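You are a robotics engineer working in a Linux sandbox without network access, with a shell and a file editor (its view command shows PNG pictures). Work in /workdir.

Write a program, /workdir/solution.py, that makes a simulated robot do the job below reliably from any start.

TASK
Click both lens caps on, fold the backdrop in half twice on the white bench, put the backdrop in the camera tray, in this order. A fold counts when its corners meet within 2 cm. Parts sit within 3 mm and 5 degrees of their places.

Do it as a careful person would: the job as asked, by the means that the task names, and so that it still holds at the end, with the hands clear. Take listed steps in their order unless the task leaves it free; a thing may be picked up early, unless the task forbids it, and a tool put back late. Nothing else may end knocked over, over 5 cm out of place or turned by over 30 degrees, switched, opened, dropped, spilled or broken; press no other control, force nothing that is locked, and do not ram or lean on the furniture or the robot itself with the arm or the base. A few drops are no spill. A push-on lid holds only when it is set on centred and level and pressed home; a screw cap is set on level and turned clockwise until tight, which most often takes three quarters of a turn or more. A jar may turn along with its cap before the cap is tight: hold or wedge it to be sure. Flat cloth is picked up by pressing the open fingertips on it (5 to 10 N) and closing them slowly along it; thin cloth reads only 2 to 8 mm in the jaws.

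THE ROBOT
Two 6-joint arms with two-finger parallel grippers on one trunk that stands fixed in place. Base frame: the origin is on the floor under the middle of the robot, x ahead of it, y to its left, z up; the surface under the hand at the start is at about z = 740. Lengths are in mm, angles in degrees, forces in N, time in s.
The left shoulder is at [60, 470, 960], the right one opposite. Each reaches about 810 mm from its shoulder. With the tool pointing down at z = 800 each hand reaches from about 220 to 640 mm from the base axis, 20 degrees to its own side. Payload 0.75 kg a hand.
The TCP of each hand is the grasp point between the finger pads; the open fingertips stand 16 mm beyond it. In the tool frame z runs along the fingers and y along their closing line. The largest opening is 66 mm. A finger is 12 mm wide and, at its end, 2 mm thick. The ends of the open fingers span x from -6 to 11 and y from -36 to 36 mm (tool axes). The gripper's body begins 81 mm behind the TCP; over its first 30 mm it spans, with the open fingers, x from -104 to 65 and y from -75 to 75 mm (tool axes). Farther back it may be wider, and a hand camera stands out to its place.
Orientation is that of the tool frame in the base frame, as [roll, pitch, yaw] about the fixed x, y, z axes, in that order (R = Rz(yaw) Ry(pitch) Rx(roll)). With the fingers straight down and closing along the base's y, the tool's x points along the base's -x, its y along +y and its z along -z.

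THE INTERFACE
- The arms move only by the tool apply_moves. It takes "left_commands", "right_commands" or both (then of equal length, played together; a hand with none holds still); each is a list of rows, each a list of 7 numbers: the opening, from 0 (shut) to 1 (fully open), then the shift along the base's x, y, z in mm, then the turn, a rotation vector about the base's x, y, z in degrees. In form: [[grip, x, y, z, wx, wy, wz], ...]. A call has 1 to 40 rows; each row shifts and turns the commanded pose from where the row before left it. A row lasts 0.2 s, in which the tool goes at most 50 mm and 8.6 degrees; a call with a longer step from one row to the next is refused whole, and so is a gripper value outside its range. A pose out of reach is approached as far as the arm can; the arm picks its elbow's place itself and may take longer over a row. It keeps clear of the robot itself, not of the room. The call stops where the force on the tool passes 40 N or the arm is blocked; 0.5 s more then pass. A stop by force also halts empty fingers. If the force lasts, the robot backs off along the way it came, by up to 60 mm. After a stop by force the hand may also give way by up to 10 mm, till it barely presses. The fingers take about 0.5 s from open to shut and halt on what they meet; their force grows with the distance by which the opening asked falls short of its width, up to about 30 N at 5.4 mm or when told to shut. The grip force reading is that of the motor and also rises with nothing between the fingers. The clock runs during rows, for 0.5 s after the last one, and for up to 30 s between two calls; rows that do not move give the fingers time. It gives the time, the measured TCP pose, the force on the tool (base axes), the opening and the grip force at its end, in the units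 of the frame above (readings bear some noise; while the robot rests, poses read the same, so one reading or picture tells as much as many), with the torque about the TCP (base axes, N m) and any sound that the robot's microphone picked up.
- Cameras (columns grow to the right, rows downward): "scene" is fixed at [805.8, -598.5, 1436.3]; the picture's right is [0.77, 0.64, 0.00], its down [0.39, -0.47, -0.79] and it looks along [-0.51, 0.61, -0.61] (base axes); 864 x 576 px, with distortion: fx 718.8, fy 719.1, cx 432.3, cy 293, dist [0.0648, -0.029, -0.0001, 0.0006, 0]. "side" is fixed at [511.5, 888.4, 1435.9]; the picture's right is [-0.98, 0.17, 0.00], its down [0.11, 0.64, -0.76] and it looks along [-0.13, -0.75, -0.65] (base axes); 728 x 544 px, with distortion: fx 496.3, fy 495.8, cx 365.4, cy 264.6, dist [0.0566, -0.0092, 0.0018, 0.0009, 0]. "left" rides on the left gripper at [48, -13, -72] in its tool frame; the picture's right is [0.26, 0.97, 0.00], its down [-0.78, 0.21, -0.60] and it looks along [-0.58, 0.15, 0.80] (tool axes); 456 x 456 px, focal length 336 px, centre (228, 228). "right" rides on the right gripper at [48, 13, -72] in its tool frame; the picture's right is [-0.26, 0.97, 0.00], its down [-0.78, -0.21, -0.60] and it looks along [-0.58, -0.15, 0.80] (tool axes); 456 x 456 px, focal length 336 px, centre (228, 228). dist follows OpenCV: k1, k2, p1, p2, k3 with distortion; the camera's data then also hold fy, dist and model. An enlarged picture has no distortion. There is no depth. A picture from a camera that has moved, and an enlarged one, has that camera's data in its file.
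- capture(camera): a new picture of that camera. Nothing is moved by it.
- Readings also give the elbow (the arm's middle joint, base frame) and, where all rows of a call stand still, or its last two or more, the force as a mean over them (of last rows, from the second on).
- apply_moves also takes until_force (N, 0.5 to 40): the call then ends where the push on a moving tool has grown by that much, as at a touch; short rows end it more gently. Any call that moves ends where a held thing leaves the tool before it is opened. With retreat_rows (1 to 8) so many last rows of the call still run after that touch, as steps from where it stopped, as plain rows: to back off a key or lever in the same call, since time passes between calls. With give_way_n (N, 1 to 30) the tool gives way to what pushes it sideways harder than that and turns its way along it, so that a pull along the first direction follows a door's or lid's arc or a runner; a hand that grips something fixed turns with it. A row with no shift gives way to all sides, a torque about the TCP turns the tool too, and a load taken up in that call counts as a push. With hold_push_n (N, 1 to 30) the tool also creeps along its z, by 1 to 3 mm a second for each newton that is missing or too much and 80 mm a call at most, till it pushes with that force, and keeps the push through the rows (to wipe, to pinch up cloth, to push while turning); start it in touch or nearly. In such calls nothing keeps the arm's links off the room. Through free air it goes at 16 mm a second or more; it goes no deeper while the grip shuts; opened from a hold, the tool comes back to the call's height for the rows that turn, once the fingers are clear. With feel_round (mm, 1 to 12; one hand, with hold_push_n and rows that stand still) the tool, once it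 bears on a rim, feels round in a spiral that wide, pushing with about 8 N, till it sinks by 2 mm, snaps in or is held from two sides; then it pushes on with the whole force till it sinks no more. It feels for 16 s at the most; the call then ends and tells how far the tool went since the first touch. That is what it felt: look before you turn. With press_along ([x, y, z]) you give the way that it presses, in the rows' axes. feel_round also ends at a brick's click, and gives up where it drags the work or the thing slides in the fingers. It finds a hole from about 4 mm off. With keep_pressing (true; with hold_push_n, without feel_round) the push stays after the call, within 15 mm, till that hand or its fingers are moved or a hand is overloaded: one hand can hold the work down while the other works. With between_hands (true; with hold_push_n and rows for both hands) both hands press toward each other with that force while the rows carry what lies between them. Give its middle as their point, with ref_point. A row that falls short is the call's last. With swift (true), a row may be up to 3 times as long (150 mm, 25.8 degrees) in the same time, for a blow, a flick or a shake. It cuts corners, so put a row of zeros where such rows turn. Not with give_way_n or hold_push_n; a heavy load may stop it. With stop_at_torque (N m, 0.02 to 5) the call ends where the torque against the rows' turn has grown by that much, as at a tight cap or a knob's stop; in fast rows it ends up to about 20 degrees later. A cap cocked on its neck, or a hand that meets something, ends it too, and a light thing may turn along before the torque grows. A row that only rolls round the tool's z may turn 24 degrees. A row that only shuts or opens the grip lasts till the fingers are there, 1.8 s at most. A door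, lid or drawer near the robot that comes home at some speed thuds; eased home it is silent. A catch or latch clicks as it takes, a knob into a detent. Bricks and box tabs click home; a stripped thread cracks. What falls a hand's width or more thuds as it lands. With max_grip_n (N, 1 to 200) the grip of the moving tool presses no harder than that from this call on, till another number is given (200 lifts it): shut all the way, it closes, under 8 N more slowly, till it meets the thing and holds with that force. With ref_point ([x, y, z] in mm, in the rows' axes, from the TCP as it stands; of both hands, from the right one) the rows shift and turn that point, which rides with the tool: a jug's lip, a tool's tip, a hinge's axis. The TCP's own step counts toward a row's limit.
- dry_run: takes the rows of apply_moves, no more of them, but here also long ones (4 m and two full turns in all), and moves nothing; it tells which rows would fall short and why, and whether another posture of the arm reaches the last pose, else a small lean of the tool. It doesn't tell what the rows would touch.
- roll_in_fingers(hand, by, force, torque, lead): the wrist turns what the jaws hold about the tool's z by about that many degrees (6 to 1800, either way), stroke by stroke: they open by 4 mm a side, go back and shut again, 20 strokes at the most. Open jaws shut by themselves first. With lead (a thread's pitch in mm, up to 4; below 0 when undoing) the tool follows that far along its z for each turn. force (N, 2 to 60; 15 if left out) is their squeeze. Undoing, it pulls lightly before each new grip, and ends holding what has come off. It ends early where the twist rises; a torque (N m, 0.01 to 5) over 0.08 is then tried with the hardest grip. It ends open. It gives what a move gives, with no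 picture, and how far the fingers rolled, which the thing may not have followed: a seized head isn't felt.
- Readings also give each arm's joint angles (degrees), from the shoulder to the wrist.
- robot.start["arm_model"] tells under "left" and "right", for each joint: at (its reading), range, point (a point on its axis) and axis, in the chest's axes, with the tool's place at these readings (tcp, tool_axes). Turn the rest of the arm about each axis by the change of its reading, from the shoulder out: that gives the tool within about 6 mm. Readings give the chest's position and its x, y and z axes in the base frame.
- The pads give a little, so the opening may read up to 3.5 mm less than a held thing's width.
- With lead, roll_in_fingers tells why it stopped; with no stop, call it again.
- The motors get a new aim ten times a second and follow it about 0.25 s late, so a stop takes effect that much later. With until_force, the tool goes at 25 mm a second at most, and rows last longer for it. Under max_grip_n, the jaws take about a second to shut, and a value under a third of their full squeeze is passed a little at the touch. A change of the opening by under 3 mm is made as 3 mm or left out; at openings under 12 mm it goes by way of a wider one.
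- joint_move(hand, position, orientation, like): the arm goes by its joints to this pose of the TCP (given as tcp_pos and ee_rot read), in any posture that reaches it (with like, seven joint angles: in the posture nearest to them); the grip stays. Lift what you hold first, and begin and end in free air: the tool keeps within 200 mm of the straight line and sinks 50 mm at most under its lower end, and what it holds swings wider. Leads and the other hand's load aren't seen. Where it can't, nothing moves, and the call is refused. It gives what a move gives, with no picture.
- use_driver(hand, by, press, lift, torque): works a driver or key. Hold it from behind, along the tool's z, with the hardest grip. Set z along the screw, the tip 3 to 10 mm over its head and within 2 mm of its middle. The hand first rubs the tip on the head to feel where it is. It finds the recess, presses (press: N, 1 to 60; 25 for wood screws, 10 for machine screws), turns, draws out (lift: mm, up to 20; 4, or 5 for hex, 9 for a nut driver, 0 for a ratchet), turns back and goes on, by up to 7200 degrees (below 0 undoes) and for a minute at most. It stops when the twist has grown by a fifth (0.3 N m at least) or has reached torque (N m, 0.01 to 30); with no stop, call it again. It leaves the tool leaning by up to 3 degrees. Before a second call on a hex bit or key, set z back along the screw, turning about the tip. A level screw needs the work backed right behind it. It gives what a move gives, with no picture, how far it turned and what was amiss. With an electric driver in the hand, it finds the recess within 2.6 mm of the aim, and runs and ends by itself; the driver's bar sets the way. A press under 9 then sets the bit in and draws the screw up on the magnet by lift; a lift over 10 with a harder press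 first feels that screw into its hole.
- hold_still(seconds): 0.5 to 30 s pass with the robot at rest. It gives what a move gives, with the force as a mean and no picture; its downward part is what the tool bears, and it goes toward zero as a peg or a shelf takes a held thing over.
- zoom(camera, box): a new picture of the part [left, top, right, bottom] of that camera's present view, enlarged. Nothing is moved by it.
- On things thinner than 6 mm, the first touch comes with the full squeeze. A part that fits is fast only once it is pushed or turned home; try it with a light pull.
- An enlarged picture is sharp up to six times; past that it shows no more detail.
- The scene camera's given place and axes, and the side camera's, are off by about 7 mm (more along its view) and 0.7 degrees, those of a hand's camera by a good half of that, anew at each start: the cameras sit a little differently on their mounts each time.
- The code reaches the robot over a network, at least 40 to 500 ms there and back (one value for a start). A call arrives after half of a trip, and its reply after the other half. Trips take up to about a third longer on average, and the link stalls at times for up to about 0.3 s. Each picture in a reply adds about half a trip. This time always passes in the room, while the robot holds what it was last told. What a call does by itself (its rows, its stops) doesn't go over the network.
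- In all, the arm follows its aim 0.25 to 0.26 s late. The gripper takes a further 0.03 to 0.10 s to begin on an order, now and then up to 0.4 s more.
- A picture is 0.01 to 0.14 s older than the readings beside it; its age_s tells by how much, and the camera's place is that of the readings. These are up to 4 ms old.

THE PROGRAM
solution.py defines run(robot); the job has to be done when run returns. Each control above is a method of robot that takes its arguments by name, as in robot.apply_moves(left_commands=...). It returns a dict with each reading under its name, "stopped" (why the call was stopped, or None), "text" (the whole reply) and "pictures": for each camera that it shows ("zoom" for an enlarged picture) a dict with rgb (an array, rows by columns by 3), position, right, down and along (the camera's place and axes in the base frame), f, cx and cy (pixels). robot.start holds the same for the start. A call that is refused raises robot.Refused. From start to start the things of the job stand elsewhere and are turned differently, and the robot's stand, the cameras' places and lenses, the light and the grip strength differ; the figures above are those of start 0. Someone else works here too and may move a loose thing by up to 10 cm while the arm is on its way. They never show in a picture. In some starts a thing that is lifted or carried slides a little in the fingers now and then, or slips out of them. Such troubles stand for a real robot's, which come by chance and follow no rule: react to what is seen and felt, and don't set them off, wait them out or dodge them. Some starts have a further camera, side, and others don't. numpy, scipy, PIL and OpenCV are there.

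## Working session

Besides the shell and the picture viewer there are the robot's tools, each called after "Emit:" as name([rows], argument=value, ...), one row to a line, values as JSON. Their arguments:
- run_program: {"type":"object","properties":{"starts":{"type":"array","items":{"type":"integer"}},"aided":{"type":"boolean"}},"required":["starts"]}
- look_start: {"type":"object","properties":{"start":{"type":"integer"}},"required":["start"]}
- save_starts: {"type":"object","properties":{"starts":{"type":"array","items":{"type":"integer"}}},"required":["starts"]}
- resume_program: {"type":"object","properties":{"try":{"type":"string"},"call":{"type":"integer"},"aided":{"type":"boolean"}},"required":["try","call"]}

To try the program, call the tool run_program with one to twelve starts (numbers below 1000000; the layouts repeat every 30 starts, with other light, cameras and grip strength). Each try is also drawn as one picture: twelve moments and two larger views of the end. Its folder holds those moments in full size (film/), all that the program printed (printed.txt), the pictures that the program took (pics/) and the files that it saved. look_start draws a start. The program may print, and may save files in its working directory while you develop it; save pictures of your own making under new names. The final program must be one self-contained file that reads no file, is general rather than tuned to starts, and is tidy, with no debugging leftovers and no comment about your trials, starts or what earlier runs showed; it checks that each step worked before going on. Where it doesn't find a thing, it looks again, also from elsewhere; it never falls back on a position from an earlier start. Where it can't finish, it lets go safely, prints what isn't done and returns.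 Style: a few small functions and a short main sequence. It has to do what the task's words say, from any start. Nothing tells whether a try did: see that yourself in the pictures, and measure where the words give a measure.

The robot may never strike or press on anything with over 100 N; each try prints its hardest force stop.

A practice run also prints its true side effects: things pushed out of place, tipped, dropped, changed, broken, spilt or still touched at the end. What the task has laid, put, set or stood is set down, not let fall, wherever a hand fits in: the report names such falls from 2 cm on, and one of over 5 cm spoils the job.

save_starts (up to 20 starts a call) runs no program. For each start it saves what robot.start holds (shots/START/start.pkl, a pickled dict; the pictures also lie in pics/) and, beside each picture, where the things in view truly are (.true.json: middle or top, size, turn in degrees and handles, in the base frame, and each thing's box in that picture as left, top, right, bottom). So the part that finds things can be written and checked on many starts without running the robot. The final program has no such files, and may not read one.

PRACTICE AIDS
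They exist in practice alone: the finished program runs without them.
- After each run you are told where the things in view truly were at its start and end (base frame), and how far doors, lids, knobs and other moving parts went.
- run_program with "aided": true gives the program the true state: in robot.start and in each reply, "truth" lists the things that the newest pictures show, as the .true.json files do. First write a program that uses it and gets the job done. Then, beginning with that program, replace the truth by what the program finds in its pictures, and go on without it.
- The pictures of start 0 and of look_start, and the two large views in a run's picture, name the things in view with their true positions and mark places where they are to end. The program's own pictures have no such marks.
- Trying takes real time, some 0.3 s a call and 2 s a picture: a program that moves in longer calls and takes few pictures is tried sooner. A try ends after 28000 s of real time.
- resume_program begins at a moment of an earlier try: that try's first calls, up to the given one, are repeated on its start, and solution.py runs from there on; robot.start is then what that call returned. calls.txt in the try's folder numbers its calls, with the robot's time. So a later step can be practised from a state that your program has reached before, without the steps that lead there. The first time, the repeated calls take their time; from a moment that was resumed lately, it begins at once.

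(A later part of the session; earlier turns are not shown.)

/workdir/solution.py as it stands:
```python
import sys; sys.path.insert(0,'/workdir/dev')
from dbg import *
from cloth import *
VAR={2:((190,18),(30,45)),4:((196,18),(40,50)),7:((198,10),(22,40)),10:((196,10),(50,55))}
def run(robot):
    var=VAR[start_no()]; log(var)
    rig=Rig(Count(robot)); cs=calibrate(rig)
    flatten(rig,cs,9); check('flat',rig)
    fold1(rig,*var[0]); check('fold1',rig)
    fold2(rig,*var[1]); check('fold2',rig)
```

```bash
cd /workdir; cat dev/cloth.py; cat dev/dbg.py; cat dev/ik.py; cat dev/mo.py
```

```text
from caps import *
from dbg import log, show, save, snap, cloth, truth

def press(rig, goals, opening=48, depth=5, rows=6):
    rig.move({h: Pose(g.p + 25 * UP, g.R) for h, g in goals.items()}, speed=80, opening=opening)
    for height, speed in ((18, 30), (9, 30), (-depth, 18)):
        rig.move({h: Pose(g.p + height * UP, g.R) for h, g in goals.items()}, speed, onward=True)
    show(rig, 'press', goals)
    if not rig.grip(list(goals), 0, rows): rig.grip(list(goals), 0)

def rel(rig,tag):
    T=cloth(rig,tag); log('   REL',tag,T[0]-rig.pose('left').p,T[1]-rig.pose('right').p,'diag',norm(T[0]-T[2]).round(),norm(T[1]-T[3]).round())

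def flatten(rig, cs, inset=15, span=44):
    cor=dict(left=cs[0],right=cs[1]); op=span+6
    def gp(h,c):
        s=SIGN[h]; b=bearing(c.out); top=heading(b+s*135); side=heading(b-s*135)
        return Pose(c.p+(span-op/2)*side+inset*top,down(bearing(top)))
    rig.move({h:Pose(gp(h,c).p+80*UP,gp(h,c).R) for h,c in cor.items()},opening=OPENING)
    V={h:rig.view(h) for h in HANDS}
    cor={h:find_corner(V[h],c) or c for h,c in cor.items()}
    g={h:gp(h,c) for h,c in cor.items()}
    for h in HANDS: save('c_'+h,V[h],[cor[h].p]+[g[h].p+g[h].R[:,1]*s*op/2 for s in (-1,1)]); log('corner',cor[h].p,bearing(cor[h].out))
    press(rig,g,op); snap(rig,'cshut',HANDS)
    rig.move({h:Pose(v.p+80*UP,v.R) for h,v in g.items()},speed=80); show(rig,'up'); rel(rig,'up'); snap(rig,'cup',HANDS)
    w=200-inset
    rig.move(P(rig,480,260,w-20),speed=150); rig.move(P(rig,560,335,w),speed=100);  rig.move(P(rig,625,320,w),speed=80); show(rig,'hang'); rel(rig,'hang')
    rig.move(P(rig,510,250,w),speed=120); cloth(rig)
    rig.move(P(rig,340,70,w),speed=120); cloth(rig)
    rig.move(P(rig,255,25,w),speed=60); show(rig,'low'); rel(rig,'low'); snap(rig,'clow',HANDS)
    rig.grip(HANDS,50,2)
    rise(rig,HANDS,900); snap(rig,'flat',('scene',),(400,20,760),300); rel(rig,'flat')

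def P(rig,x,z,w=190,y=25): return {h:rig.leaned(h,np.array([x,y+SIGN[h]*w,740+z]),down(-90*SIGN[h])) for h in HANDS}

def find_edge(view, guess, out, half=30):
    """The cloth's edge near a guess: its point level with the guess, and its outward direction."""
    along = np.cross(UP, out); covered = hidden(view)
    points = np.concatenate([view.onto(c[~covered[c[:, 1], c[:, 0]]], guess[2]) for c in contours(green(view))] + [np.zeros((0, 3))]) - guess
    points = points[(abs(points @ along) < half) & (abs(points @ out) < 40)]
    if len(points) < 15: return None
    slope, offset = np.polyfit(points @ along, points @ out, 1)
    return Corner(guess + offset * out, unit(out - slope * along))

def survey(rig, middle, yaw=0, tag='sv'):
    """Outline of the cloth from both hand cameras."""
    rig.move({h: rig.leaned(h, at(middle + rot(yaw*UP) @ [-90, SIGN[h] * 165, 0], BENCH + 210), down(yaw)) for h in HANDS}, speed=200, opening=OPENING)
    V = {h: rig.view(h) for h in HANDS}
    pts = np.concatenate([o for o in (cloth_outline(v) for v in V.values()) if o is not None])
    cs = outer_corners(pts)
    out = []
    for c, h in zip(cs, ('left', 'right', 'right', 'left')):
        f = find_corner(V[h], c); out.append(f or c); log('   survey', c.p, f and f.p)
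    for h in HANDS: save(tag + '_' + h, V[h], [c.p for c in out])
    return out

def fold1(rig, w=190, inset=18, yc=58, depth=169):
    T=cloth(rig)
    far=dict(left=T[3],right=T[2]); u=unit(at(T[3]-T[2],0)); back=np.cross(UP,u)
    rig.move({h:rig.leaned(h,at(far[h]+30*back+SIGN[h]*u*10,860),down(-90*SIGN[h])) for h in HANDS},opening=OPENING)
    g={}
    for h in HANDS:
        v=rig.view(h); c=find_corner(v,Corner(at(far[h],CLOTH),heading(45*SIGN[h]))); save('corner'+h,v); log('far corner',c and c.p-far[h])
        far[h]=c.p if c else at(far[h],CLOTH)
        g[h]=Pose(far[h]+depth*back-18*u*SIGN[h],down(bearing(-u*SIGN[h])))
    rig.move({h:Pose(v.p+70*UP,v.R) for h,v in g.items()})
    for h in HANDS:
        out=u*SIGN[h]; e=find_edge(rig.view(h),far[h]+depth*back,out); g[h]=Pose(e.p-inset*out,g[h].R)
    press(rig,g,48,6); show(rig,'shut'); log('   off',*[rig.pose(h).p-g[h].p for h in HANDS])
    rig.move({h:Pose(v.p+80*UP,v.R) for h,v in g.items()},speed=80); show(rig,'up')
    def L(xl,xr,z,tl,tr):
        R=rot(-np.degrees(np.arcsin((xl-xr)/2/w))*UP); c=np.array([(xl+xr)/2,yc,740+z])
        return {h:rig.leaned(h,c+R@[0,SIGN[h]*w,0],R@rot([0,-t,0])@down(-90*SIGN[h])) for h,t in zip(HANDS,(tl,tr))}
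    rig.move(L(420,420,190,0,0),speed=80); rig.move(L(650,650,175,40,40),speed=100); rig.grip(HANDS,0,2); show(rig,'hang'); snap(rig,'hang1',('scene',),(650,58,850),260)
    T=cloth(rig); log('HANG',T[0]-T[3],T[1]-T[2])
    for k in ((620,620,145,45,35),(570,570,120,50,30),(470,470,45,55,30),(450,440,35,55,30),(442,400,25,10,10),(440,305,15,0,0)):
        rig.move(L(*k),speed=80); turn=-np.degrees(np.arcsin((k[0]-k[1])/2/w)); T=cloth(rig); log('LAY',k,(T[0]-T[3])@rot(turn*UP),(T[1]-T[2])@rot(turn*UP))
    show(rig,'low')
    rig.grip(HANDS,30,2)
    rise(rig,HANDS,860); snap(rig,'fold1',('scene',),(380,45,760),260)
    T=cloth(rig); log('RES1',(T[0]-T[3])@rot(turn*UP),(T[1]-T[2])@rot(turn*UP))

def spread(T): return max(norm(a-b) for a in T for b in T).round(1)

def pairs(rig,tag):
    T=cloth(rig); log('PAIR',tag,'c0-c3',T[0]-T[3],'c1-c2',T[1]-T[2],'held-tip',(T[1]+T[2])/2-rig.pose('right').p,'free',(T[0]+T[3])/2,[rig.arms[h].width for h in HANDS]); return T

def fold2(rig, height=30, ahead=45, op=62, inset=(16,10), y0=45, opening=50, rows=2):
    cs=survey(rig,np.array([440,30,740.]),-21)
    u=unit(cs[0].p+cs[3].p-cs[1].p-cs[2].p); v=np.cross(u,UP); log('strip',bearing(v))
    g=dict(left=Pose(cs[1].p+(50-op/2)*u+inset[0]*v,down(bearing(v),27)),right=Pose(cs[2].p+(56-op/2)*u-inset[1]*v,down(bearing(v),-5)))
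    rig.move({h:Pose(g[h].p+60*UP,g[h].R) for h in HANDS}); show(rig,'pre'); pairs(rig,'before')
    for h in HANDS: save('e_'+h,rig.view(h),[g[h].p+g[h].R[:,1]*s*op/2 for s in (-1,1)])
    press(rig,g,op,7); pairs(rig,'shut'); snap(rig,'shut2',HANDS); log('   off',*[rig.pose(h).p-g[h].p for h in HANDS])
    mid=(g['left'].p+g['right'].p)/2; w=(g['right'].p-g['left'].p)@v/2
    def Q(x,y,z,yaw=-90):
        return {h:rig.leaned(h,np.array([x,y,BENCH+z])-SIGN[h]*w*heading(yaw),down(yaw,lean)) for h,lean in zip(HANDS,(27,-5))}
    b=bearing(v); c=mid+60*u
    rig.move(Q(*(mid+10*u)[:2],80,b),speed=80); pairs(rig,'up'); snap(rig,'up2',('scene',),(420,0,800),260)
    rig.move(Q(*(mid+110*u)[:2],380,b),speed=120); pairs(rig,'hang'); show(rig,'hang')
    rig.move({h:[Q(400,y0,380,(b-90)/2)[h],Q(300,y0,375)[h]] for h in HANDS},speed=80); rig.grip(HANDS,0,3); pairs(rig,'turned'); show(rig,'turned'); snap(rig,'hang2',('scene',),(300,y0,930),300)
    rig.move(Q(330,y0,310),speed=80); pairs(rig,'touch')
    rig.move(Q(530,y0,150),speed=100); T=pairs(rig,'laid'); show(rig,'laid'); snap(rig,'laid',('scene','right'),(420,y0,800),220)
    f=(T[0]+T[3])/2; y1=f[1]+w+inset[1]
    rig.move({h:[Q(f[0]+200,y1,135)[h],Q(f[0]+110,y1,70)[h]] for h in HANDS},speed=80); T=pairs(rig,'back'); snap(rig,'back',('scene','right'),(400,y0,780),200)
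    for d in (25,0):
        f=(T[0]+T[3])/2; y1=f[1]+w+inset[1]
        rig.move(Q(f[0]+ahead+d,y1,height+d*.6),speed=40,onward=True); T=pairs(rig,'near'); show(rig,'near',['right'])
    snap(rig,'low',('scene','right'),(400,y0,780),200); tip=rig.pose('right').p
    rig.grip(HANDS,opening,rows); pairs(rig,'open')
    rise(rig,HANDS,880); rig.move({h:Pose(np.array([300,SIGN[h]*260,950.]),down()) for h in HANDS}); snap(rig,'fold2',('scene',),(400,y0,750),180)
    T=cloth(rig); log('RES2',spread(T),(T-T.mean(0)).round().tolist(),'from tip',(T[1]+T[2])/2-tip)
import sys,time,pickle,os
from core import *
np.set_printoptions(precision=1,suppress=True,linewidth=220)
_f=None
def log(*a):
    global _f
    if _f is None: _f=open('log.txt','a')
    print(*a,file=_f,flush=True)
def show(rig,tag,hs=HANDS):
    r=getattr(rig,'reply',rig.robot.start)
    for h in hs:
        a=rig.arms[h]; p=rig.pose(h)
        log(f"{r['t']:6.1f} {tag:9s} {h[0]} p{p.p} z{np.degrees(p.R[:2,2])} lag{a.tcp.p-a.aim.p} F{a.force} w{a.width}", *[l[:150] for l in [l for l in r['text'].split('\n') if not l.startswith(('t:','left_','right_','chest','left joints','right joints','stops so'))]])
def truth(rig,name):
    r=getattr(rig,'reply',rig.robot.start)
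    return [t for t in r.get('truth',[]) if t['name']==name]
def cloth(rig,tag=''):
    for th in truth(rig,'backdrop'):
        c=np.array(th['own_corners']); log('   cloth',tag,str(c.astype(int).tolist()).replace(' ',''),'open',th['lies_open'],'top',th['top_z'],'sides',norm(c-np.roll(c,1,0)).round(), {k:v for k,v in th.items() if k not in('name','own_corners','corners','lies_open','top_z','box','centre')} or ''); return c
def img(v): return np.ascontiguousarray((np.clip(v.rgb,0,1.15)[...,::-1]*220).astype(np.uint8))
def save(name,v,pts=()):
    im=img(v)
    for p in pts: cv2.drawMarker(im,tuple(int(round(x)) for x in np.clip(p if len(p)==2 else v.project(p),-999,9999)),(255,0,255),0,12)
    cv2.imwrite(name+'.png',im)
class Count:
    def __init__(s,robot,n=0): s._r=robot; s.n=n; s.start=robot.start; s.Refused=robot.Refused
    def __getattr__(s,k):
        f=getattr(s._r,k)
        def g(**kw): s.n+=1; return f(**kw)
        return g
def start_no(): return int(os.getcwd().split('start')[-1].split('_')[0])
def check(name,rig,*extra):
    d={k:v for k,v in rig.__dict__.items() if k not in('robot','dbg')}
    pickle.dump((rig.robot.n,d,extra),open(name+'.pkl','wb')); log('CHECK',name,rig.robot.n)
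def restore(robot,path):
    n,d,extra=pickle.load(open('/workdir/runs/'+path+'.pkl','rb')); rig=Rig.__new__(Rig); rig.__dict__.update(d); rig.robot=Count(robot,n); return (rig,)+tuple(extra)
_n=[0]
def snap(rig,tag,cams=('scene',),at_=(420,30,830),rad=300):
    _n[0]+=1
    for c in cams:
        if c in HANDS: v=rig.view(c)
        else:
            if not hasattr(rig,'whole'): rig.whole={}
            if c not in rig.whole: rig.errors.setdefault(c,np.zeros(12)); rig.whole[c]=rig.view(c)
            v=rig.view(c,rig.box(rig.whole[c],np.array(at_,float),rad))
        save(f's{_n[0]:02d}_{tag}_{c[:2]}',v)
    cloth(rig,tag)
from core import *
def joints(hand,P):
    S=np.array([60,470*SIGN[hand],960.]); W=P.p-216*P.R[:,2]-P.R[:,0]*3; d=W-S; r=norm(d[:2]); D=norm(d); a,b=305.6,300
    if D>=a+b: return D,np.nan,np.nan,np.nan,np.nan
    az=bearing(d); el=np.degrees(np.arctan2(d[2],r)); fa=el-np.degrees(np.arccos((b*b+D*D-a*a)/(2*b*D))); ua=el+np.degrees(np.arccos((a*a+D*D-b*b)/(2*a*D)))
    F=rot(az*UP)@rot([0,-fa,0]); z=F.T@P.R[:,2]
    pitch=np.degrees(np.arccos(z[0])); roll=np.degrees(np.arctan2(z[1],-z[2]))
    G=F@rot([roll,0,0])@rot([0,pitch,0]); x=G.T@P.R[:,0]
    return D,90-ua,roll,pitch,np.degrees(np.arctan2(x[1],-x[2]))
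class Fake:
    leaned=Rig.leaned
    def __init__(s):
        s.arms={h:type('A',(),dict(shoulder=np.array([60,470*SIGN[h],960.])))for h in HANDS}
def path(name,ways):
    for h in ways[0]:
        J=[]
        for a,b in zip(ways,ways[1:]):
            a,b=a[h],b[h]; w=rotvec(b.R@a.R.T)
            J+=[joints(h,Pose(a.p+(b.p-a.p)*k,rot(w*k)@a.R)) for k in np.linspace(0,1,12)]
        J=np.array(J); print(f'{name:8s}{h:6s}',*[f'{n} {np.nanmin(c):.0f}..{np.nanmax(c):.0f}' for n,c in zip(('dist','j2','roll','pitch','j6'),J.T)])
if __name__=='__main__':
    rig=Fake(); print(np.round(joints('left',Pose(np.array([324,136,995.]),down()))))
    def L(xl,xr,z,tl,tr,yc=58,w=190):
        turn=-np.degrees(np.arcsin((xl-xr)/2/w)); R=rot(turn*UP); c=np.array([(xl+xr)/2,yc,740+z])
        return {h:rig.leaned(h,c+R@[0,SIGN[h]*w,0],R@rot([0,-t,0])@down(-90*SIGN[h])) for h,t in zip(HANDS,(tl,tr))}
    path('018',[L(400,400,190,0,0),L(570,570,185,27,15),L(480,480,120,55,30),L(400,400,45,55,30),L(370,370,35,55,30),L(310,310,15,0,0)])
    path('new',[L(420,420,190,0,0),L(660,650,170,40,25),L(600,590,135,50,30),L(490,480,45,55,30),L(460,440,35,55,30),L(445,400,25,10,10),L(440,305,15,0,0)])
    def Q(x,y,z,yaw=-90,w=70,leans=(27,-5)):
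        return {h:rig.leaned(h,np.array([x,y,BENCH+z])-SIGN[h]*w*heading(yaw),down(yaw,lean)) for h,lean in zip(HANDS,leans)}
    path('lift',[Q(378,-135,0,-21),Q(380,-125,80,-21),Q(410,-30,380,-21),Q(380,30,380,-55),Q(300,45,375)])
    path('lay',[Q(300,45,375),Q(330,45,310),Q(530,45,150),Q(500,45,135),Q(410,45,70),Q(340,45,30)])
#!/usr/bin/env python3
"""mo.py out cols height files... : montage"""
import sys,cv2,numpy as np,os
def mont(files,cols,h,out,labels=True):
    ims=[]
    for f in files:
        im=cv2.imread(f) if isinstance(f,str) else f
        s=h/im.shape[0]; im=cv2.resize(im,(int(im.shape[1]*s),h),interpolation=cv2.INTER_AREA if s<1 else cv2.INTER_CUBIC)
        if labels and isinstance(f,str): cv2.putText(im,os.path.basename(f)[:-4],(3,14),0,.5,(0,255,255),1)
        ims.append(im)
    rows=[np.hstack(ims[i:i+cols]) for i in range(0,len(ims),cols)]
    w=max(r.shape[1] for r in rows)
    cv2.imwrite(out,np.vstack([np.pad(r,((0,0),(0,w-r.shape[1]),(0,0))) for r in rows]))
if __name__=='__main__':
    mont(sys.argv[4:],int(sys.argv[2]),int(sys.argv[3]),sys.argv[1])
```

```bash
cd /workdir; cat dev/caps.py; cat runs/020_start2/log.txt | cut -c1-220 | tail -70; ls runs/020_start2
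```

```text
from core import *
from dbg import log, show, save

CAP_RADIUS, CAP_HEIGHT = 20.3, 15.0
GLASS_RADIUS, GLASS = 13.5, BENCH + 86.0


def red(view):
    r, g, b = np.moveaxis(view.rgb, 2, 0)
    return (r - np.maximum(g, b)) / (r + 0.05) > 0.17


def blue(view):
    r, g, b = np.moveaxis(view.rgb, 2, 0)
    return (b - r) / (b + 0.08) > 0.24


def fit_round(view, pixels, radius, height, top, play):
    """The middle of the top of an upright round thing with this outline; its top lies about play off top."""
    if len(pixels) < 15:
        return None
    pixels = pixels[::len(pixels) // 100 + 1]
    guess = view.onto(pixels, top).mean(axis=0)
    grain = 0.3 + norm(guess - view.origin) / view.f

    def misfit(x):
        a, b = (view.onto(pixels, z)[:, :2] - x[:2] for z in (x[2], x[2] - height))
        share = np.clip(np.sum(a * (a - b), axis=1) / norm(a - b) ** 2, 0, 1)
        gaps = (norm(a + share[:, None] * (b - a)) - x[3]) / grain
        return np.r_[gaps / (1 + gaps ** 2) ** 0.25, (x[2] - top) / play, (x[3] - radius) / grain * 2]

    fit = least_squares(misfit, np.r_[guess, radius], max_nfev=30)
    good = view.onto(pixels, fit.x[2])[abs(fit.fun[:-2]) < 1]
    fits = len(good) > 0.7 * len(pixels) and area(good) > radius ** 2 and norm(fit.fun[-2:]) < 4
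    return fit.x[:3] if fits and in_reach(fit.x) else None


def find_caps(view, top=BENCH + CAP_HEIGHT, play=2.0):
    clear = ~ndimage.binary_dilation((view.rgb[..., 0] < 0.4) & ~red(view), iterations=3, border_value=1)
    found = [fit_round(view, c[clear[c[:, 1], c[:, 0]]], CAP_RADIUS, CAP_HEIGHT, top, play) for c in contours(red(view))]
    return [p for p in found if p is not None]


def find_lenses(view, play=2.0):
    found = [fit_round(view, c, GLASS_RADIUS, 0.1, GLASS, play) for c in contours(blue(view))]
    return [p for p in found if p is not None]


def nearest(points, guess, within):
    return min((p for p in points if norm((p - guess)[:2]) < within), key=lambda p: norm(p - guess), default=None)


def cap_yaw(cap, low, tall):
    """The hand's yaw that keeps fingers and camera farthest from the low and the tall things round a cap."""
    def room(yaw):
        ahead, aside = heading(yaw)[:2], heading(yaw + 90)[:2]
        tips = cap[:2] + np.outer([-36, -25, 25, 36], aside)
        bulk = cap[:2] + np.r_[np.outer([-65, -35, 35, 65], aside), np.outer([-45, -80], ahead)]
        gaps = [norm(p[:2] - tips).min() - 6 for p in low] + [norm(p[:2] - bulk).min() - 45 for p in tall]
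        return min(gaps + [25]) - 0.05 * abs(yaw)
    return max(range(-90, 91, 10), key=room)


def close_up(rig, hand, point, radius):
    return rig.view(hand, rig.box(rig.view(hand), point, radius))


def lower(rig, goals, heights, speed=30.0):
    """Come down over the goals in stages: joints that keep their direction keep their lag, so it can be taken up."""
    for stage, height in enumerate(heights):
        rig.move({hand: Pose(g.p + height * UP, g.R) for hand, g in goals.items()}, speed, onward=stage > 0)
        log('      lower', height, *[rig.pose(h).p - g.p for h, g in goals.items()])


def rise(rig, hands, z, speed=100.0):
    rig.move({h: Pose(at(rig.pose(h).p, max(z, rig.pose(h).p[2])), rig.pose(h).R) for h in hands}, speed)


def search(rig, find, count):
    """Look over the bench with the hand cameras, from one place after another, till so many things are found."""
    found = []
    for x, y, yaw in ((330, 250, 0), (330, 130, 0), (430, 300, 0), (380, 170, 50), (400, 350, -50)):
        rig.move({h: Pose(np.array([x, SIGN[h] * y, BENCH + 240]), down(SIGN[h] * yaw, -10)) for h in HANDS},
                 speed=200, opening=OPENING)
        for hand in HANDS[::-1]:
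            found += [p for p in find(rig.view(hand)) if nearest(found, p, 30) is None]
            if len(found) >= count:
                return found
    return found


def locate_lenses(rig):
    """The hand that is to cap the lenses, and their places as that hand sees them, the nearer one first."""
    lenses = sorted(search(rig, find_lenses, 2), key=lambda p: p[0])
    if len(lenses) != 2:
        raise Trouble("the two lenses were not found")
    hand = min(HANDS, key=lambda h: norm(rig.arms[h].shoulder - lenses[0]))
    for i, lens in enumerate(lenses):
        rig.move({hand: Pose(lens + 35 * UP, down())})
        seen = nearest(find_lenses(close_up(rig, hand, lens, 35)), lens, 20)
        lenses[i] = lens if seen is None else seen
    return hand, lenses


def pick_cap(rig, hand, lenses):
    """Take a loose cap from the bench; where it stood, or None if the hand came up empty."""
    def loose(view):
        return [p for p in find_caps(view) if nearest(lenses, p, 450) is not None]

    caps = search(rig, loose, 1)
    if not caps:
        raise Trouble("no loose lens cap was found")
    cap = min(caps, key=lambda p: norm(p - lenses[0]))
    rig.move({hand: Pose(cap + [-10, 0, 150], down())})
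    view = rig.view(hand)
    others = [view.onto(c[::4], BENCH + 8) for c in contours(green(view) | red(view))]
    cap = nearest(loose(view), cap, 120)
    if cap is None:
        return None
    R = down(cap_yaw(cap, [p for points in others for p in points if norm(p - cap) > 35], lenses))
    rig.move({hand: [Pose(at(cap, GLASS + 40), R), Pose(at(cap, BENCH + 35), R)]}, speed=100)
    cap = nearest(find_caps(close_up(rig, hand, cap, 40)), cap, 15)
    if cap is not None:
        lower(rig, {hand: Pose(at(cap, BENCH + 3), R)}, (20, 12, 0), speed=20)
        rig.grip([hand], 0, rows=4); show(rig, 'grip', [hand])
    rise(rig, [hand], GLASS + 50)
    return Pose(at(cap, BENCH + 3), R) if cap is not None and holds_cap(rig, hand) else None


def holds_cap(rig, hand):
    return abs(rig.arms[hand].width - 2 * CAP_RADIUS) < 4


def press_cap(rig, hand, lens):
    """Set the held cap on a lens and press it home; true if it clicked."""
    for _ in range(3):
        rig.move({hand: Pose(lens + 50 * UP, down())}, speed=100)
        lower(rig, {hand: Pose(lens, down())}, (32,))
        tips = rig.pose(hand).p
        top = nearest(find_caps(close_up(rig, hand, tips + 10 * UP, 35), tips[2] + 10, 5.0), tips, 15)
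        log('   held', None if top is None else top - tips)
        if top is None or not holds_cap(rig, hand):
            return False
        goal = Pose(lens + CAP_HEIGHT * UP - (top - tips), down())
        for height in (17, 9, 2):
            rig.move({hand: Pose(goal.p + height * UP, goal.R)}, 30, onward=True); log('      lower', height, rig.pose(hand).p - goal.p)
        if norm((rig.pose(hand).p - goal.p)[:2]) < 2:
            break
    rig.play({hand: [np.zeros(7)] * 8}, hold_push_n=20, feel_round=5)
    log('   feel', rig.pose(hand).p - goal.p, [l for l in rig.reply['text'].split('\n') if 'heard' in l or 'went' in l])
    return "snap" in rig.reply["text"]


def cap_lenses(rig):
    hand, lenses = locate_lenses(rig)
    for lens in lenses:
        for _ in range(4):
            place = pick_cap(rig, hand, lenses)
            clicked = place is not None and press_cap(rig, hand, lens)
            if not clicked and holds_cap(rig, hand):
                rise(rig, [hand], GLASS + 50)
                rig.move({hand: [Pose(at(place.p, GLASS + 45), place.R), Pose(place.p + 20 * UP, place.R)]}, speed=100)
                lower(rig, {hand: place}, (10, -2), speed=20)
            rig.grip([hand], 56, rows=2)
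            rise(rig, [hand], GLASS + 50, speed=60)
            if clicked and nearest(find_caps(close_up(rig, hand, lens, 40), GLASS + 2, 4.0), lens, 4) is not None:
                break
            log('   RETRY cap')
        else:
            raise Trouble("a lens cap would not click on")
   cloth  [[637,263,774],[641,-128,766],[664,-148,776],[653,252,776]] open 0.16 top 933.0 sides [ 20. 391.  32. 400.] 
HANG [-16.  11.  -2.] [-23.  20. -10.]
   cloth  [[649,256,741],[629,-140,753],[638,-154,747],[655,246,742]] open 0.17 top 901.0 sides [ 12. 397.  18. 400.] 
LAY (620, 620, 145, 45, 35) [-6. 10. -1.] [-9. 14.  6.]
   cloth  [[650,261,741],[625,-135,751],[640,-146,757],[654,251,743]] open 0.33 top 856.0 sides [ 11. 397.  20. 397.] 
LAY (570, 570, 120, 50, 30) [-4. 10. -2.] [-15.  11.  -6.]
   cloth  [[593,265,741],[601,-135,746],[604,-144,749],[597,255,744]] open 0.49 top 799.0 sides [ 11. 400.  10. 399.] 
LAY (470, 470, 45, 55, 30) [-4. 10. -3.] [-3.  9. -3.]
   cloth  [[580,263,741],[577,-137,747],[577,-146,749],[583,252,744]] open 0.5 top 794.0 sides [ 12. 400.   9. 398.] 
LAY (450, 440, 35, 55, 30) [-3.3 10.9 -3. ] [-0.2  9.  -2. ]
   cloth  [[578,255,741],[534,-143,747],[533,-152,750],[579,243,744]] open 0.48 top 790.0 sides [ 12. 400.  10. 398.] 
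LAY (442, 400, 25, 10, 10) [-2.3 11.8 -3. ] [-0.   9.1 -3. ]
   cloth  [[569,209,741],[438,-169,747],[435,-178,749],[567,198,744]] open 0.5 top 772.0 sides [ 12. 400.  10. 399.] 
LAY (440, 305, 15, 0, 0) [-2. 11. -3.] [-0.4  9.5 -2. ]
  96.1 low       l p[438.  235.6 758.9] z[ 0.  -0.5] lag[-2.4 -4.6  6.9] F[-10.7   1.4   2.3] w2.4
  96.1 low       r p[ 307.7 -116.4  753.6] z[ 1.1 -1. ] lag[ 2.2  5.  -0. ] F[ 8.2 12.7 -4.3] w2.4
   cloth fold1 [[569,209,741],[438,-170,747],[434,-179,749],[567,198,744]] open 0.53 top 757.0 sides [ 12. 401.  10. 400.] 
   cloth  [[569,209,741],[438,-170,747],[434,-179,749],[567,198,744]] open 0.53 top 757.0 sides [ 12. 401.  10. 400.] 
RES1 [-2. 11. -3.] [ 0.5  9.8 -2. ]
CHECK fold1 69
   survey [422.3 254.1 741. ] [421.2 254.8 741. ]
   survey [ 288.1 -127.2  741. ] [ 287.3 -127.5  741. ]
   survey [ 447.  -178.1  741. ] [ 447.  -179.6  741. ]
   survey [576.5 213.8 741. ] [576.3 214.  741. ]
strip -18.74095688139605
 111.6 pre       l p[ 303.9 -121.8  808.5] z[ 25.1 -10.3] lag[3.  3.5 1.2] F[-4.9 19.   0.7] w65.9
 111.6 pre       r p[ 447.4 -151.   807.5] z[-5.4 -1.7] lag[0.1 2.9 6.7] F[-10.8  -8.    0.5] w65.9
   cloth  [[569,209,741],[438,-170,747],[434,-179,749],[567,198,744]] open 0.53 top 757.0 sides [ 12. 401.  10. 400.] 
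PAIR before c0-c3 [ 2. 11. -3.] c1-c2 [ 4.  9. -2.] held-tip [-11.4 -23.5 -59.5] free [568.  203.5 742.5] [65.9, 65.9]
 117.6 press     l p[ 311.  -119.2  747.8] z[25.1 -9.6] lag[ 4.5 -3.6 18.8] F[ 0.1 -1.  11.8] w62.1
 117.6 press     r p[ 446.7 -151.9  745.5] z[-4.2  2.2] lag[ 4.4  5.7 20.5] F[-9.2 -8.5 16.7] w61.3
   cloth  [[554,190,741],[427,-171,751],[440,-150,753],[552,179,744]] open 0.5 top 770.0 sides [ 12. 383.  25. 348.] 
PAIR shut c0-c3 [ 2. 11. -3.] c1-c2 [-13. -21.  -2.] held-tip [-15.1 -13.8   6.4] free [553.  184.5 742.5] [3.0, 2.2]
   cloth shut2 [[554,190,741],[427,-171,751],[440,-150,753],[552,179,744]] open 0.5 top 770.0 sides [ 12. 383.  25. 348.] 
   off [ 4.9 -6.2  7.4] [3.  6.  4.6]
   cloth  [[557,184,741],[401,-169,752],[437,-150,812],[556,171,744]] open 0.48 top 828.0 sides [ 13. 386.  73. 349.] 
PAIR up c0-c3 [ 1. 13. -3.] c1-c2 [-36. -19. -60.] held-tip [-25.  -11.6 -22.4] free [556.5 177.5 742.5] [2.7, 1.9]
   cloth up2 [[557,184,741],[401,-169,752],[437,-150,812],[556,171,744]] open 0.48 top 828.0 sides [ 13. 386.  73. 349.] 
   cloth  [[435,-73,741],[329,4,1006],[473,-51,1115],[500,-71,755]] open 0.1 top 1128.0 sides [ 67. 296. 189. 362.] 
PAIR hang c0-c3 [-65.  -2. -14.] c1-c2 [-144.   55. -109.] held-tip [-84.6  22.8 -50.3] free [467.5 -72.  748. ] [2.7, 1.9]
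 126.8 hang      l p[ 354.   -11.  1103.9] z[ 30.  -11.2] lag[  5.6  -9.8 -18.1] F[ 0.   0.5 -5.8] w2.7
 126.8 hang      r p[ 485.6  -46.3 1110.8] z[20.9 24.7] lag[  9.1   6.7 -13.9] F[-5.1 -4.6 -7. ] w1.9
   cloth  [[305,20,743],[275,162,950],[302,-14,1110],[263,-27,749]] open 0.1 top 1127.0 sides [ 63. 253. 239. 363.] 
PAIR turned c0-c3 [42. 47. -6.] c1-c2 [ -27.  176. -160.] held-tip [-20.4  89.7 -72.5] free [284.   -3.5 746. ] [2.4, 1.9]
 131.9 turned    l p[ 311.7  114.3 1101.4] z[ -0.3 -23.8] lag[ 8.4 -6.5 -3.6] F[ 5.8 -7.7  3.3] w2.4
 131.9 turned    r p[ 308.9  -15.7 1102.5] z[ 3.6 15. ] lag[10.2 10.5 -9.6] F[4.4 6.4 0.5] w1.9
   cloth hang2 [[305,20,743],[275,162,950],[302,-14,1110],[263,-27,749]] open 0.1 top 1127.0 sides [ 63. 253. 239. 363.] 
   cloth  [[303,21,743],[299,160,908],[327,-19,1060],[264,-5,741]] open 0.12 top 1077.0 sides [ 47. 216. 236. 325.] 
PAIR touch c0-c3 [39. 26.  2.] c1-c2 [ -28.  179. -152.] held-tip [-19.6  91.6 -69.1] free [283.5   8.  742. ] [2.4, 1.9]
   cloth  [[301,23,744],[422,129,775],[522,-25,899],[280,-6,771]] open 0.37 top 915.0 sides [ 45. 164. 222. 274.] 
PAIR laid c0-c3 [ 21.  29. -27.] c1-c2 [-100.  154. -124.] held-tip [-58.5  74.5 -55.8] free [290.5   8.5 757.5] [2.4, 1.9]
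 137.0 laid      l p[527.  116.1 889.5] z[ -1.1 -25.2] lag[ 0.6 -0.6  2.5] F[-14.4   6.2  -1.2] w2.4
 137.0 laid      r p[530.5 -22.5 892.8] z[13.1 17.2] lag[0.2 3.1 1.2] F[-15.4 -12.3  -1.5] w1.9
   cloth laid [[301,23,744],[422,129,775],[522,-25,899],[280,-6,771]] open 0.37 top 915.0 sides [ 45. 164. 222. 274.] 
   cloth  [[298,24,743],[423,140,755],[400,21,819],[303,-17,777]] open 0.32 top 833.0 sides [ 53. 171. 137. 112.] 
PAIR back c0-c3 [ -5.  41. -34.] c1-c2 [ 23. 119. -64.] held-tip [  5.9  59.  -25.3] free [300.5   3.5 760. ] [2.4, 1.9]
   cloth back [[298,24,743],[423,140,755],[400,21,819],[303,-17,777]] open 0.32 top 833.0 sides [ 53. 171. 137. 112.] 
   cloth  [[298,24,742],[421,140,754],[359,10,772],[300,-17,774]] open 0.3 top 802.0 sides [ 52. 169. 145.  65.] 
PAIR near c0-c3 [ -2.  41. -32.] c1-c2 [ 62. 130. -18.] held-tip [26.  65.  -2.5] free [299.    3.5 758. ] [2.4, 1.9]
 142.7 near      r p[364.   10.  765.5] z[-1.7  3.5] lag[  0.2  -0.1 -14.4] F[ 8.4 13.6 -3.8] w1.9
   cloth  [[299,23,744],[413,144,754],[340,12,776],[298,-17,773]] open 0.29 top 791.0 sides [ 49. 167. 152.  51.] 
PAIR near c0-c3 [  1.  40. -29.] c1-c2 [ 73. 132. -22.] held-tip [31.5 65.9 -4.8] free [298.5   3.  758.5] [2.4, 1.9]
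 144.2 near      r p[345.   12.1 769.8] z[-0.1  4.8] lag[  1.5  -1.5 -14.8] F[ 9.1 14.3 -2.3] w1.9
   cloth low [[299,23,744],[413,144,754],[340,12,776],[298,-17,773]] open 0.29 top 791.0 sides [ 49. 167. 152.  51.] 
   cloth  [[299,23,744],[417,144,753],[316,15,773],[299,-17,774]] open 0.3 top 785.0 sides [ 50. 169. 165.  36.] 
PAIR open c0-c3 [  0.  40. -30.] c1-c2 [101. 129. -20.] held-tip [21.7 67.4 -7.1] free [299.   3. 759.] [50.5, 49.7]
   cloth fold2 [[299,23,741],[417,144,753],[301,24,742],[299,-17,774]] open 0.3 top 784.0 sides [ 52. 169. 167.  52.] 
   cloth  [[299,23,741],[417,144,753],[301,24,742],[299,-17,774]] open 0.3 top 784.0 sides [ 52. 169. 167.  52.] 
RES2 200.7 [[-30.0, -20.0, -12.0], [88.0, 100.0, 0.0], [-28.0, -20.0, -10.0], [-30.0, -60.0, 22.0]] from tip [ 14.   71.9 -22.3]
CHECK fold2 103
c_left.png
c_right.png
calls.txt
cornerleft.png
cornerright.png
e_left.png
e_right.png
film
film.png
flat.pkl
fold1.pkl
fold2.pkl
log.txt
pics
printed.txt
s01_cshut_le.png
s01_cshut_ri.png
s02_cup_le.png
s02_cup_ri.png
s03_clow_le.png
s03_clow_ri.png
s04_flat_sc.png
s05_hang1_sc.png
s06_fold1_sc.png
s07_shut2_le.png
s07_shut2_ri.png
s08_up2_sc.png
s09_hang2_sc.png
s10_laid_ri.png
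s10_laid_sc.png
s11_back_ri.png
s11_back_sc.png
s12_low_ri.png
s12_low_sc.png
s13_fold2_sc.png
solution.py
sv_left.png
sv_right.png
```

View /workdir/start0/pics/000_scene.png

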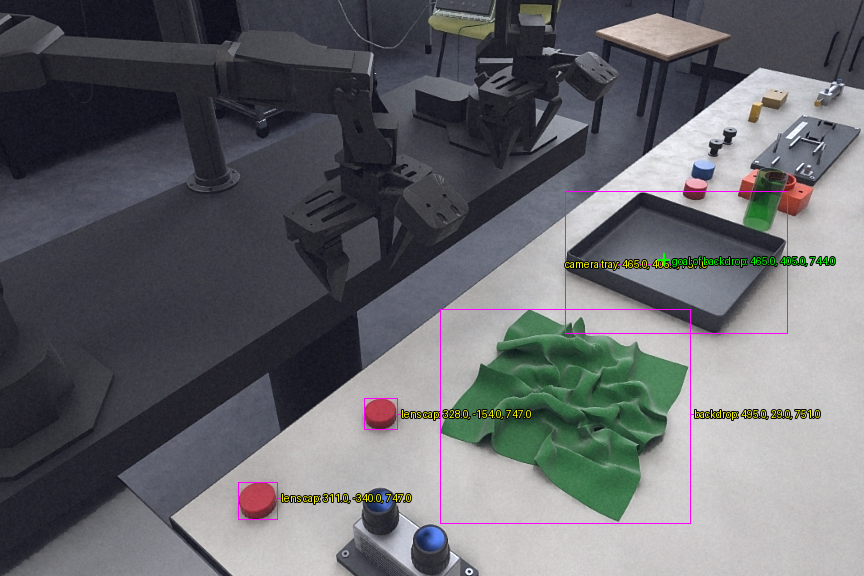

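```bash
cd /workdir; cat runs/018_start2/solution.py | head -40; for s in 2 4 7 10 13 17; do echo == $s; sed -n '/CHECK fold1/,$p' runs/018_start$s/log.txt | grep -v '^   cloth  \|survey' | cut -c1-170 | tail -14; done; ls runs/018_start2
```

```text
import sys; sys.path.insert(0,'/workdir/dev')
from dbg import *
from cloth import *
VAR={2:((45,45),[(66,6,6)],-1),4:((45,20),[(66,6,1)],1),7:((45,0),[(66,14,3)],-1),10:((30,30),[(66,0,3)],1),13:((55,30),[(66,6,3),(66,6,3)],-1),17:((45,20),[(66,20,1)],1)}
def run(robot):
    var=VAR[start_no()]; log(var)
    rig=Rig(Count(robot)); cs=calibrate(rig)
    flatten(rig,cs,9); check('flat',rig)
    fold1(rig,var[0]); check('fold1',rig)
    fold2(rig,*var[1:]); check('fold2',rig)
== 2
LEN up lower 315 upper 291 [-9. 14. -3.] [-12. -10.  -2.] [3.5, 3.5] [np.float64(-5.3), np.float64(-4.7)]
 116.9 up        l p[426.7  69.9 944.2] z[ 2.4 -2.4] lag[ -0.7   1.4 -21.6] F[-1.9  0.2 -5.7] w3.5
 116.9 up        r p[304.8  61.6 943.3] z[29.2  3.6] lag[ -0.2  -4.3 -23. ] F[ 1.1 -2.1 -6. ] w3.5
   cloth hang2a [[434,76,758],[436,55,761],[454,50,777],[443,77,773]] open 0.08 top 970.0 sides [18. 21. 25. 29.] 
 122.0 turned    l p[525.  113.1 957.1] z[11.6 -7.5] lag[-4.4  0.5  0.7] F[-14.4   8.   -3.3] w3.5
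 122.0 turned    r p[526.4 -16.9 952.5] z[ 9.6 33.8] lag[-8.2 -1.5 -0.9] F[-13.4  -8.1  -2.7] w3.5
   cloth hang2b [[521,128,770],[548,127,781],[564,147,801],[508,138,789]] open 0.08 top 983.0 sides [25. 29. 32. 58.] 
HANG2 58.0 [[-14.0, -7.0, -15.0], [13.0, -8.0, -4.0], [29.0, 12.0, 16.0], [-27.0, 3.0, 4.0]]
 128.2 low       l p[304.5 115.2 757.2] z[-0.1  1.5] lag[-0.2  4.2 -0.9] F[ 6.5 -9.3 -0.6] w3.5
 128.2 low       r p[301.7 -17.7 757.2] z[-1.5 25.9] lag[-2.8 -5.9 -0.9] F[ 4.4  7.9 -1.6] w3.5
LOW2 38.4 [[13.0, -8.0, -1.0], [13.0, -12.0, 4.0], [-4.0, 17.0, -1.0], [-22.0, 3.0, -1.0]]
   cloth fold2 [[475,132,741],[476,128,746],[459,157,741],[440,143,741]] open 0.29 top 767.0 sides [37.  6. 34. 24.] 
RES2 39.3 [[12.0, -8.0, -1.0], [14.0, -12.0, 4.0], [-4.0, 17.0, -1.0], [-22.0, 3.0, -1.0]]
CHECK fold2 87
== 4
LEN up lower 328 upper 322 [-8. 12. -2.] [-3.  6. -3.] [10.5, 3.8] [np.float64(-5.6), np.float64(-5.4)]
 117.3 up        l p[437.5  57.6 941.6] z[ 5. -4.] lag[  0.1  -2.4 -22.8] F[ 2.4 -3.6 -2.9] w10.5
 117.3 up        r p[320.1  54.3 942.1] z[27.1 -0.7] lag[  7.6   2.  -23.1] F[ 0.9 -1.6 -6.8] w3.8
   cloth hang2a [[422,100,741],[408,43,751],[437,36,759],[473,70,775]] open 0.1 top 960.0 sides [68. 60. 31. 52.] 
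 122.5 turned    l p[272.5 111.1 948.8] z[-2.1  3. ] lag[ 4.3 -0.9 -6.4] F[  5.9 -10.    0.2] w10.5
 122.5 turned    r p[276.9 -10.9 944.3] z[-0.2 23.8] lag[ 7.   3.7 -8. ] F[ 7.  10.9  0.7] w3.5
   cloth hang2b [[286,52,741],[320,34,749],[287,112,763],[271,146,783]] open 0.1 top 967.0 sides [104.  39.  86.  43.] 
HANG2 126.9 [[-5.0, -34.0, -18.0], [29.0, -52.0, -10.0], [-4.0, 26.0, 4.0], [-20.0, 60.0, 24.0]]
 128.8 low       l p[492.5 114.  760.3] z[-1.5  1. ] lag[-2.1  0.7  2.2] F[-13.7  10.1   2.3] w10.5
 128.8 low       r p[495.2 -10.2 761.8] z[ 0.6 25.7] lag[-0.1  2.5  3.8] F[-14.6 -11.    2.6] w3.8
LOW2 138.2 [[-46.0, -57.0, 1.0], [18.0, -49.0, 2.0], [16.0, 38.0, -1.0], [12.0, 68.0, -1.0]]
   cloth fold2 [[267,3,745],[335,17,741],[334,103,741],[331,134,741]] open 0.33 top 775.0 sides [146.  70.  86.  31.] 
RES2 145.9 [[-50.0, -61.0, 3.0], [18.0, -47.0, -1.0], [17.0, 39.0, -1.0], [14.0, 70.0, -1.0]]
CHECK fold2 88
== 7
LEN up lower 302 upper 290 [-7. 11. -3.] [-12.  -1.  -6.] [3.7, 3.2] [np.float64(-5.5), np.float64(-5.8)]
 140.7 up        l p[427.8  60.7 940.7] z[ 3.3 -4.4] lag[ -3.8  -0.4 -23.5] F[-0.2 -2.2 -5.5] w3.7
 140.7 up        r p[303.4  50.2 939.7] z[27.3  1.9] lag[ -0.8  -4.1 -25.7] F[ 1.7  1.3 -5. ] w3.2
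   cloth hang2a [[444,55,756],[430,35,764],[456,37,770],[460,66,775]] open 0.08 top 967.0 sides [27. 26. 27. 30.] 
 146.1 turned    l p[523.8 114.4 954.5] z[12.  -8.6] lag[-5.2  0.1  0.7] F[-12.    8.5  -1.8] w3.7
 146.1 turned    r p[523.8 -15.8 953.3] z[ 9.3 34.9] lag[-8.4 -1.7 -2.3] F[-12.5  -8.1  -0.3] w3.1
   cloth hang2b [[532,131,766],[553,100,776],[555,120,778],[527,140,790]] open 0.08 top 975.0 sides [26. 39. 20. 36.] 
HANG2 49.7 [[-10.0, 8.0, -12.0], [11.0, -23.0, -2.0], [13.0, -3.0, 0.0], [-15.0, 17.0, 12.0]]
 153.1 low       l p[302.7 117.4 755.6] z[0.3 2. ] lag[-2.7  2.7 -2.1] F[ 4.7 -9.1 -1.6] w3.8
 153.1 low       r p[300.  -18.7 752.3] z[-1.7 25.2] lag[-4.5 -4.1 -5.6] F[ 6.   9.  -1.3] w3.6
LOW2 44.1 [[11.0, 13.0, -4.0], [7.0, -21.0, 5.0], [3.0, -2.0, 4.0], [-22.0, 11.0, -4.0]]
   cloth fold2 [[479,141,741],[477,108,748],[473,126,749],[447,138,741]] open 0.28 top 766.0 sides [32. 34. 18. 30.] 
RES2 43.0 [[10.0, 13.0, -4.0], [8.0, -20.0, 3.0], [4.0, -2.0, 4.0], [-22.0, 10.0, -4.0]]
CHECK fold2 87
== 10
LEN up lower 356 upper 363 [-8. 11. -3.] [-4. 18. -1.] [0.0, 4.0] [np.float64(-5.6), np.float64(-5.9)]
 142.1 up        l p[426.1  68.1 948.4] z[ 2.  -3.3] lag[ -1.3   2.1 -16.8] F[ 8.5 -9.8  0.1] w0.0
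 142.1 up        r p[300.9  60.2 937.9] z[27.4  3.4] lag[ -1.6  -2.6 -27.2] F[ 0.6 -2.  -6.7] w4.0
   cloth hang2a [[348,93,741],[369,6,749],[366,-10,741],[358,76,742]] open 0.13 top 951.0 sides [20. 90. 18. 86.] 
 147.9 turned    l p[270.6 114.1 953.1] z[-0.1  2.9] lag[ 1.2  1.9 -2.3] F[ 5.7 -9.9  1.4] w0.0
 147.9 turned    r p[270.9 -14.6 945.6] z[-1.7 24. ] lag[ -1.   -2.1 -13.4] F[ 6.8 10.9  0.2] w3.8
   cloth hang2b [[302,-17,741],[321,36,746],[337,36,741],[295,25,741]] open 0.11 top 959.0 sides [43. 57. 17. 43.] 
HANG2 63.5 [[-12.0, -37.0, -1.0], [7.0, 16.0, 4.0], [23.0, 16.0, -1.0], [-19.0, 5.0, -1.0]]
 155.4 low       l p[490.3 117.2 764.8] z[0.6 1.3] lag[-4.8  4.   6.9] F[-12.4  10.9   1.4] w0.0
 155.4 low       r p[485.9 -15.1 757.7] z[-1.3 26.1] lag[-8.7 -2.7 -0.5] F[-13.  -10.5   2.7] w3.8
LOW2 82.3 [[-21.0, -39.0, 0.0], [13.0, 10.0, -4.0], [38.0, 18.0, -6.0], [-29.0, 10.0, 10.0]]
   cloth fold2 [[282,-3,741],[337,32,741],[362,40,741],[300,37,741]] open 0.26 top 777.0 sides [44. 65. 26. 62.] 
RES2 90.8 [[-38.0, -30.0, 0.0], [17.0, 6.0, 0.0], [42.0, 14.0, 0.0], [-20.0, 10.0, 0.0]]
CHECK fold2 87
== 13
LEN up lower 288 upper 265 [-14.  28.   4.] [-6.  5. -2.] [4.2, 3.5] [np.float64(-5.8), np.float64(-5.0)]
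 136.4 up        l p[426.7  61.3 944. ] z[ 3.9 -4.3] lag[ -2.8  -1.3 -21.7] F[-1.1  0.3 -6.1] w4.2
 136.4 up        r p[305.5  57.3 938.8] z[27.9  1.2] lag[  1.5  -1.9 -26.7] F[ 0.9 -0.5 -4.6] w3.5
   cloth hang2a [[418,54,759],[433,49,782],[448,38,780],[436,62,784]] open 0.08 top 975.0 sides [32. 28. 19. 27.] 
 141.3 turned    l p[524.3 111.9 957.8] z[12.7 -8.2] lag[-6.2 -2.9  2.4] F[-12.1   8.2  -3.2] w4.2
 141.3 turned    r p[528.5 -15.8 957.6] z[10.5 35.8] lag[-6.  -0.  -2.4] F[-9.6 -4.6 -0.6] w3.4
   cloth hang2b [[518,111,770],[530,119,800],[544,127,794],[521,130,799]] open 0.08 top 988.0 sides [35. 33. 17. 24.] 
HANG2 38.8 [[-10.0, -11.0, -21.0], [2.0, -3.0, 9.0], [16.0, 5.0, 3.0], [-7.0, 8.0, 8.0]]
 147.4 low       l p[300.9 117.1 753.6] z[-0.2  2.2] lag[-4.   3.3 -4.2] F[  6.2 -10.4  -4.1] w4.1
 147.4 low       r p[307.8 -14.4 759.4] z[-0.8 26.4] lag[ 2.9 -1.1  1.4] F[7.7 8.8 3.4] w3.4
LOW2 41.7 [[15.0, -14.0, -1.0], [-1.0, -10.0, 2.0], [7.0, 16.0, -1.0], [-21.0, 8.0, -1.0]]
   cloth fold2 [[468,101,741],[452,105,744],[460,130,741],[433,122,741]] open 0.27 top 784.0 sides [41. 17. 26. 28.] 
RES2 40.8 [[15.0, -14.0, -1.0], [-1.0, -10.0, 2.0], [7.0, 16.0, -1.0], [-20.0, 8.0, -1.0]]
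CHECK fold2 94
== 17
LEN up lower 317 upper 320 [-8. 15. -2.] [-21.  18.   1.] [9.1, 3.4] [np.float64(-4.8), np.float64(-5.5)]
 129.1 up        l p[424.3  68.6 943.3] z[ 2.4 -2.7] lag[ -3.7   0.1 -21. ] F[ 1.6 -3.1 -4.2] w9.1
 129.1 up        r p[302.8  58.5 940.7] z[28.   2.7] lag[ -0.7  -2.3 -24.3] F[ 2.   5.  -4.1] w3.4
   cloth hang2a [[389,115,741],[367,41,749],[450,57,755],[469,88,778]] open 0.1 top 960.0 sides [92. 78. 85. 43.] 
 134.5 turned    l p[273.3 112.8 951.8] z[0.1 2.8] lag[ 2.1 -0.  -3.9] F[  6.9 -11.5   1.4] w9.5
 134.5 turned    r p[265.8 -17.3 940.1] z[-3.5 23.5] lag[-0.9 -2.  -8. ] F[ 8.3 11.4  0. ] w3.0
   cloth hang2b [[293,52,741],[324,5,752],[280,146,765],[275,157,787]] open 0.1 top 968.0 sides [116.  57. 148.  25.] 
HANG2 163.5 [[0.0, -38.0, -20.0], [31.0, -85.0, -9.0], [-13.0, 56.0, 4.0], [-18.0, 67.0, 26.0]]
 141.5 low       l p[490.1 116.7 762. ] z[0.2 1. ] lag[-4.7  3.8  4.1] F[-14.2  11.1   2.2] w9.5
 141.5 low       r p[488.5 -14.9 759.4] z[-1.4 26. ] lag[-6.2 -2.7  1.4] F[-14.8 -10.    3.5] w3.0
LOW2 153.4 [[-39.0, -62.0, -2.0], [20.0, -80.0, 4.0], [10.0, 72.0, -2.0], [10.0, 70.0, 1.0]]
   cloth fold2 [[281,17,741],[341,-2,747],[330,151,741],[331,149,744]] open 0.31 top 783.0 sides [141.  63. 154.   4.] 
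RES2 153.5 [[-40.0, -62.0, -2.0], [20.0, -81.0, 4.0], [9.0, 72.0, -2.0], [10.0, 70.0, 1.0]]
CHECK fold2 87
c_left.png
c_right.png
calls.txt
cornerleft.png
cornerright.png
film
film.png
flat.pkl
fold1.pkl
fold2.pkl
log.txt
pics
printed.txt
s01_cshut_le.png
s01_cshut_ri.png
s02_cup_le.png
s02_cup_ri.png
s03_clow_le.png
s03_clow_ri.png
s04_flat_sc.png
s05_fold1_sc.png
s06_shut2_sc.png
s07_hang2a_sc.png
s08_hang2b_sc.png
s09_fold2_sc.png
solution.py
sv_left.png
sv_right.png
```

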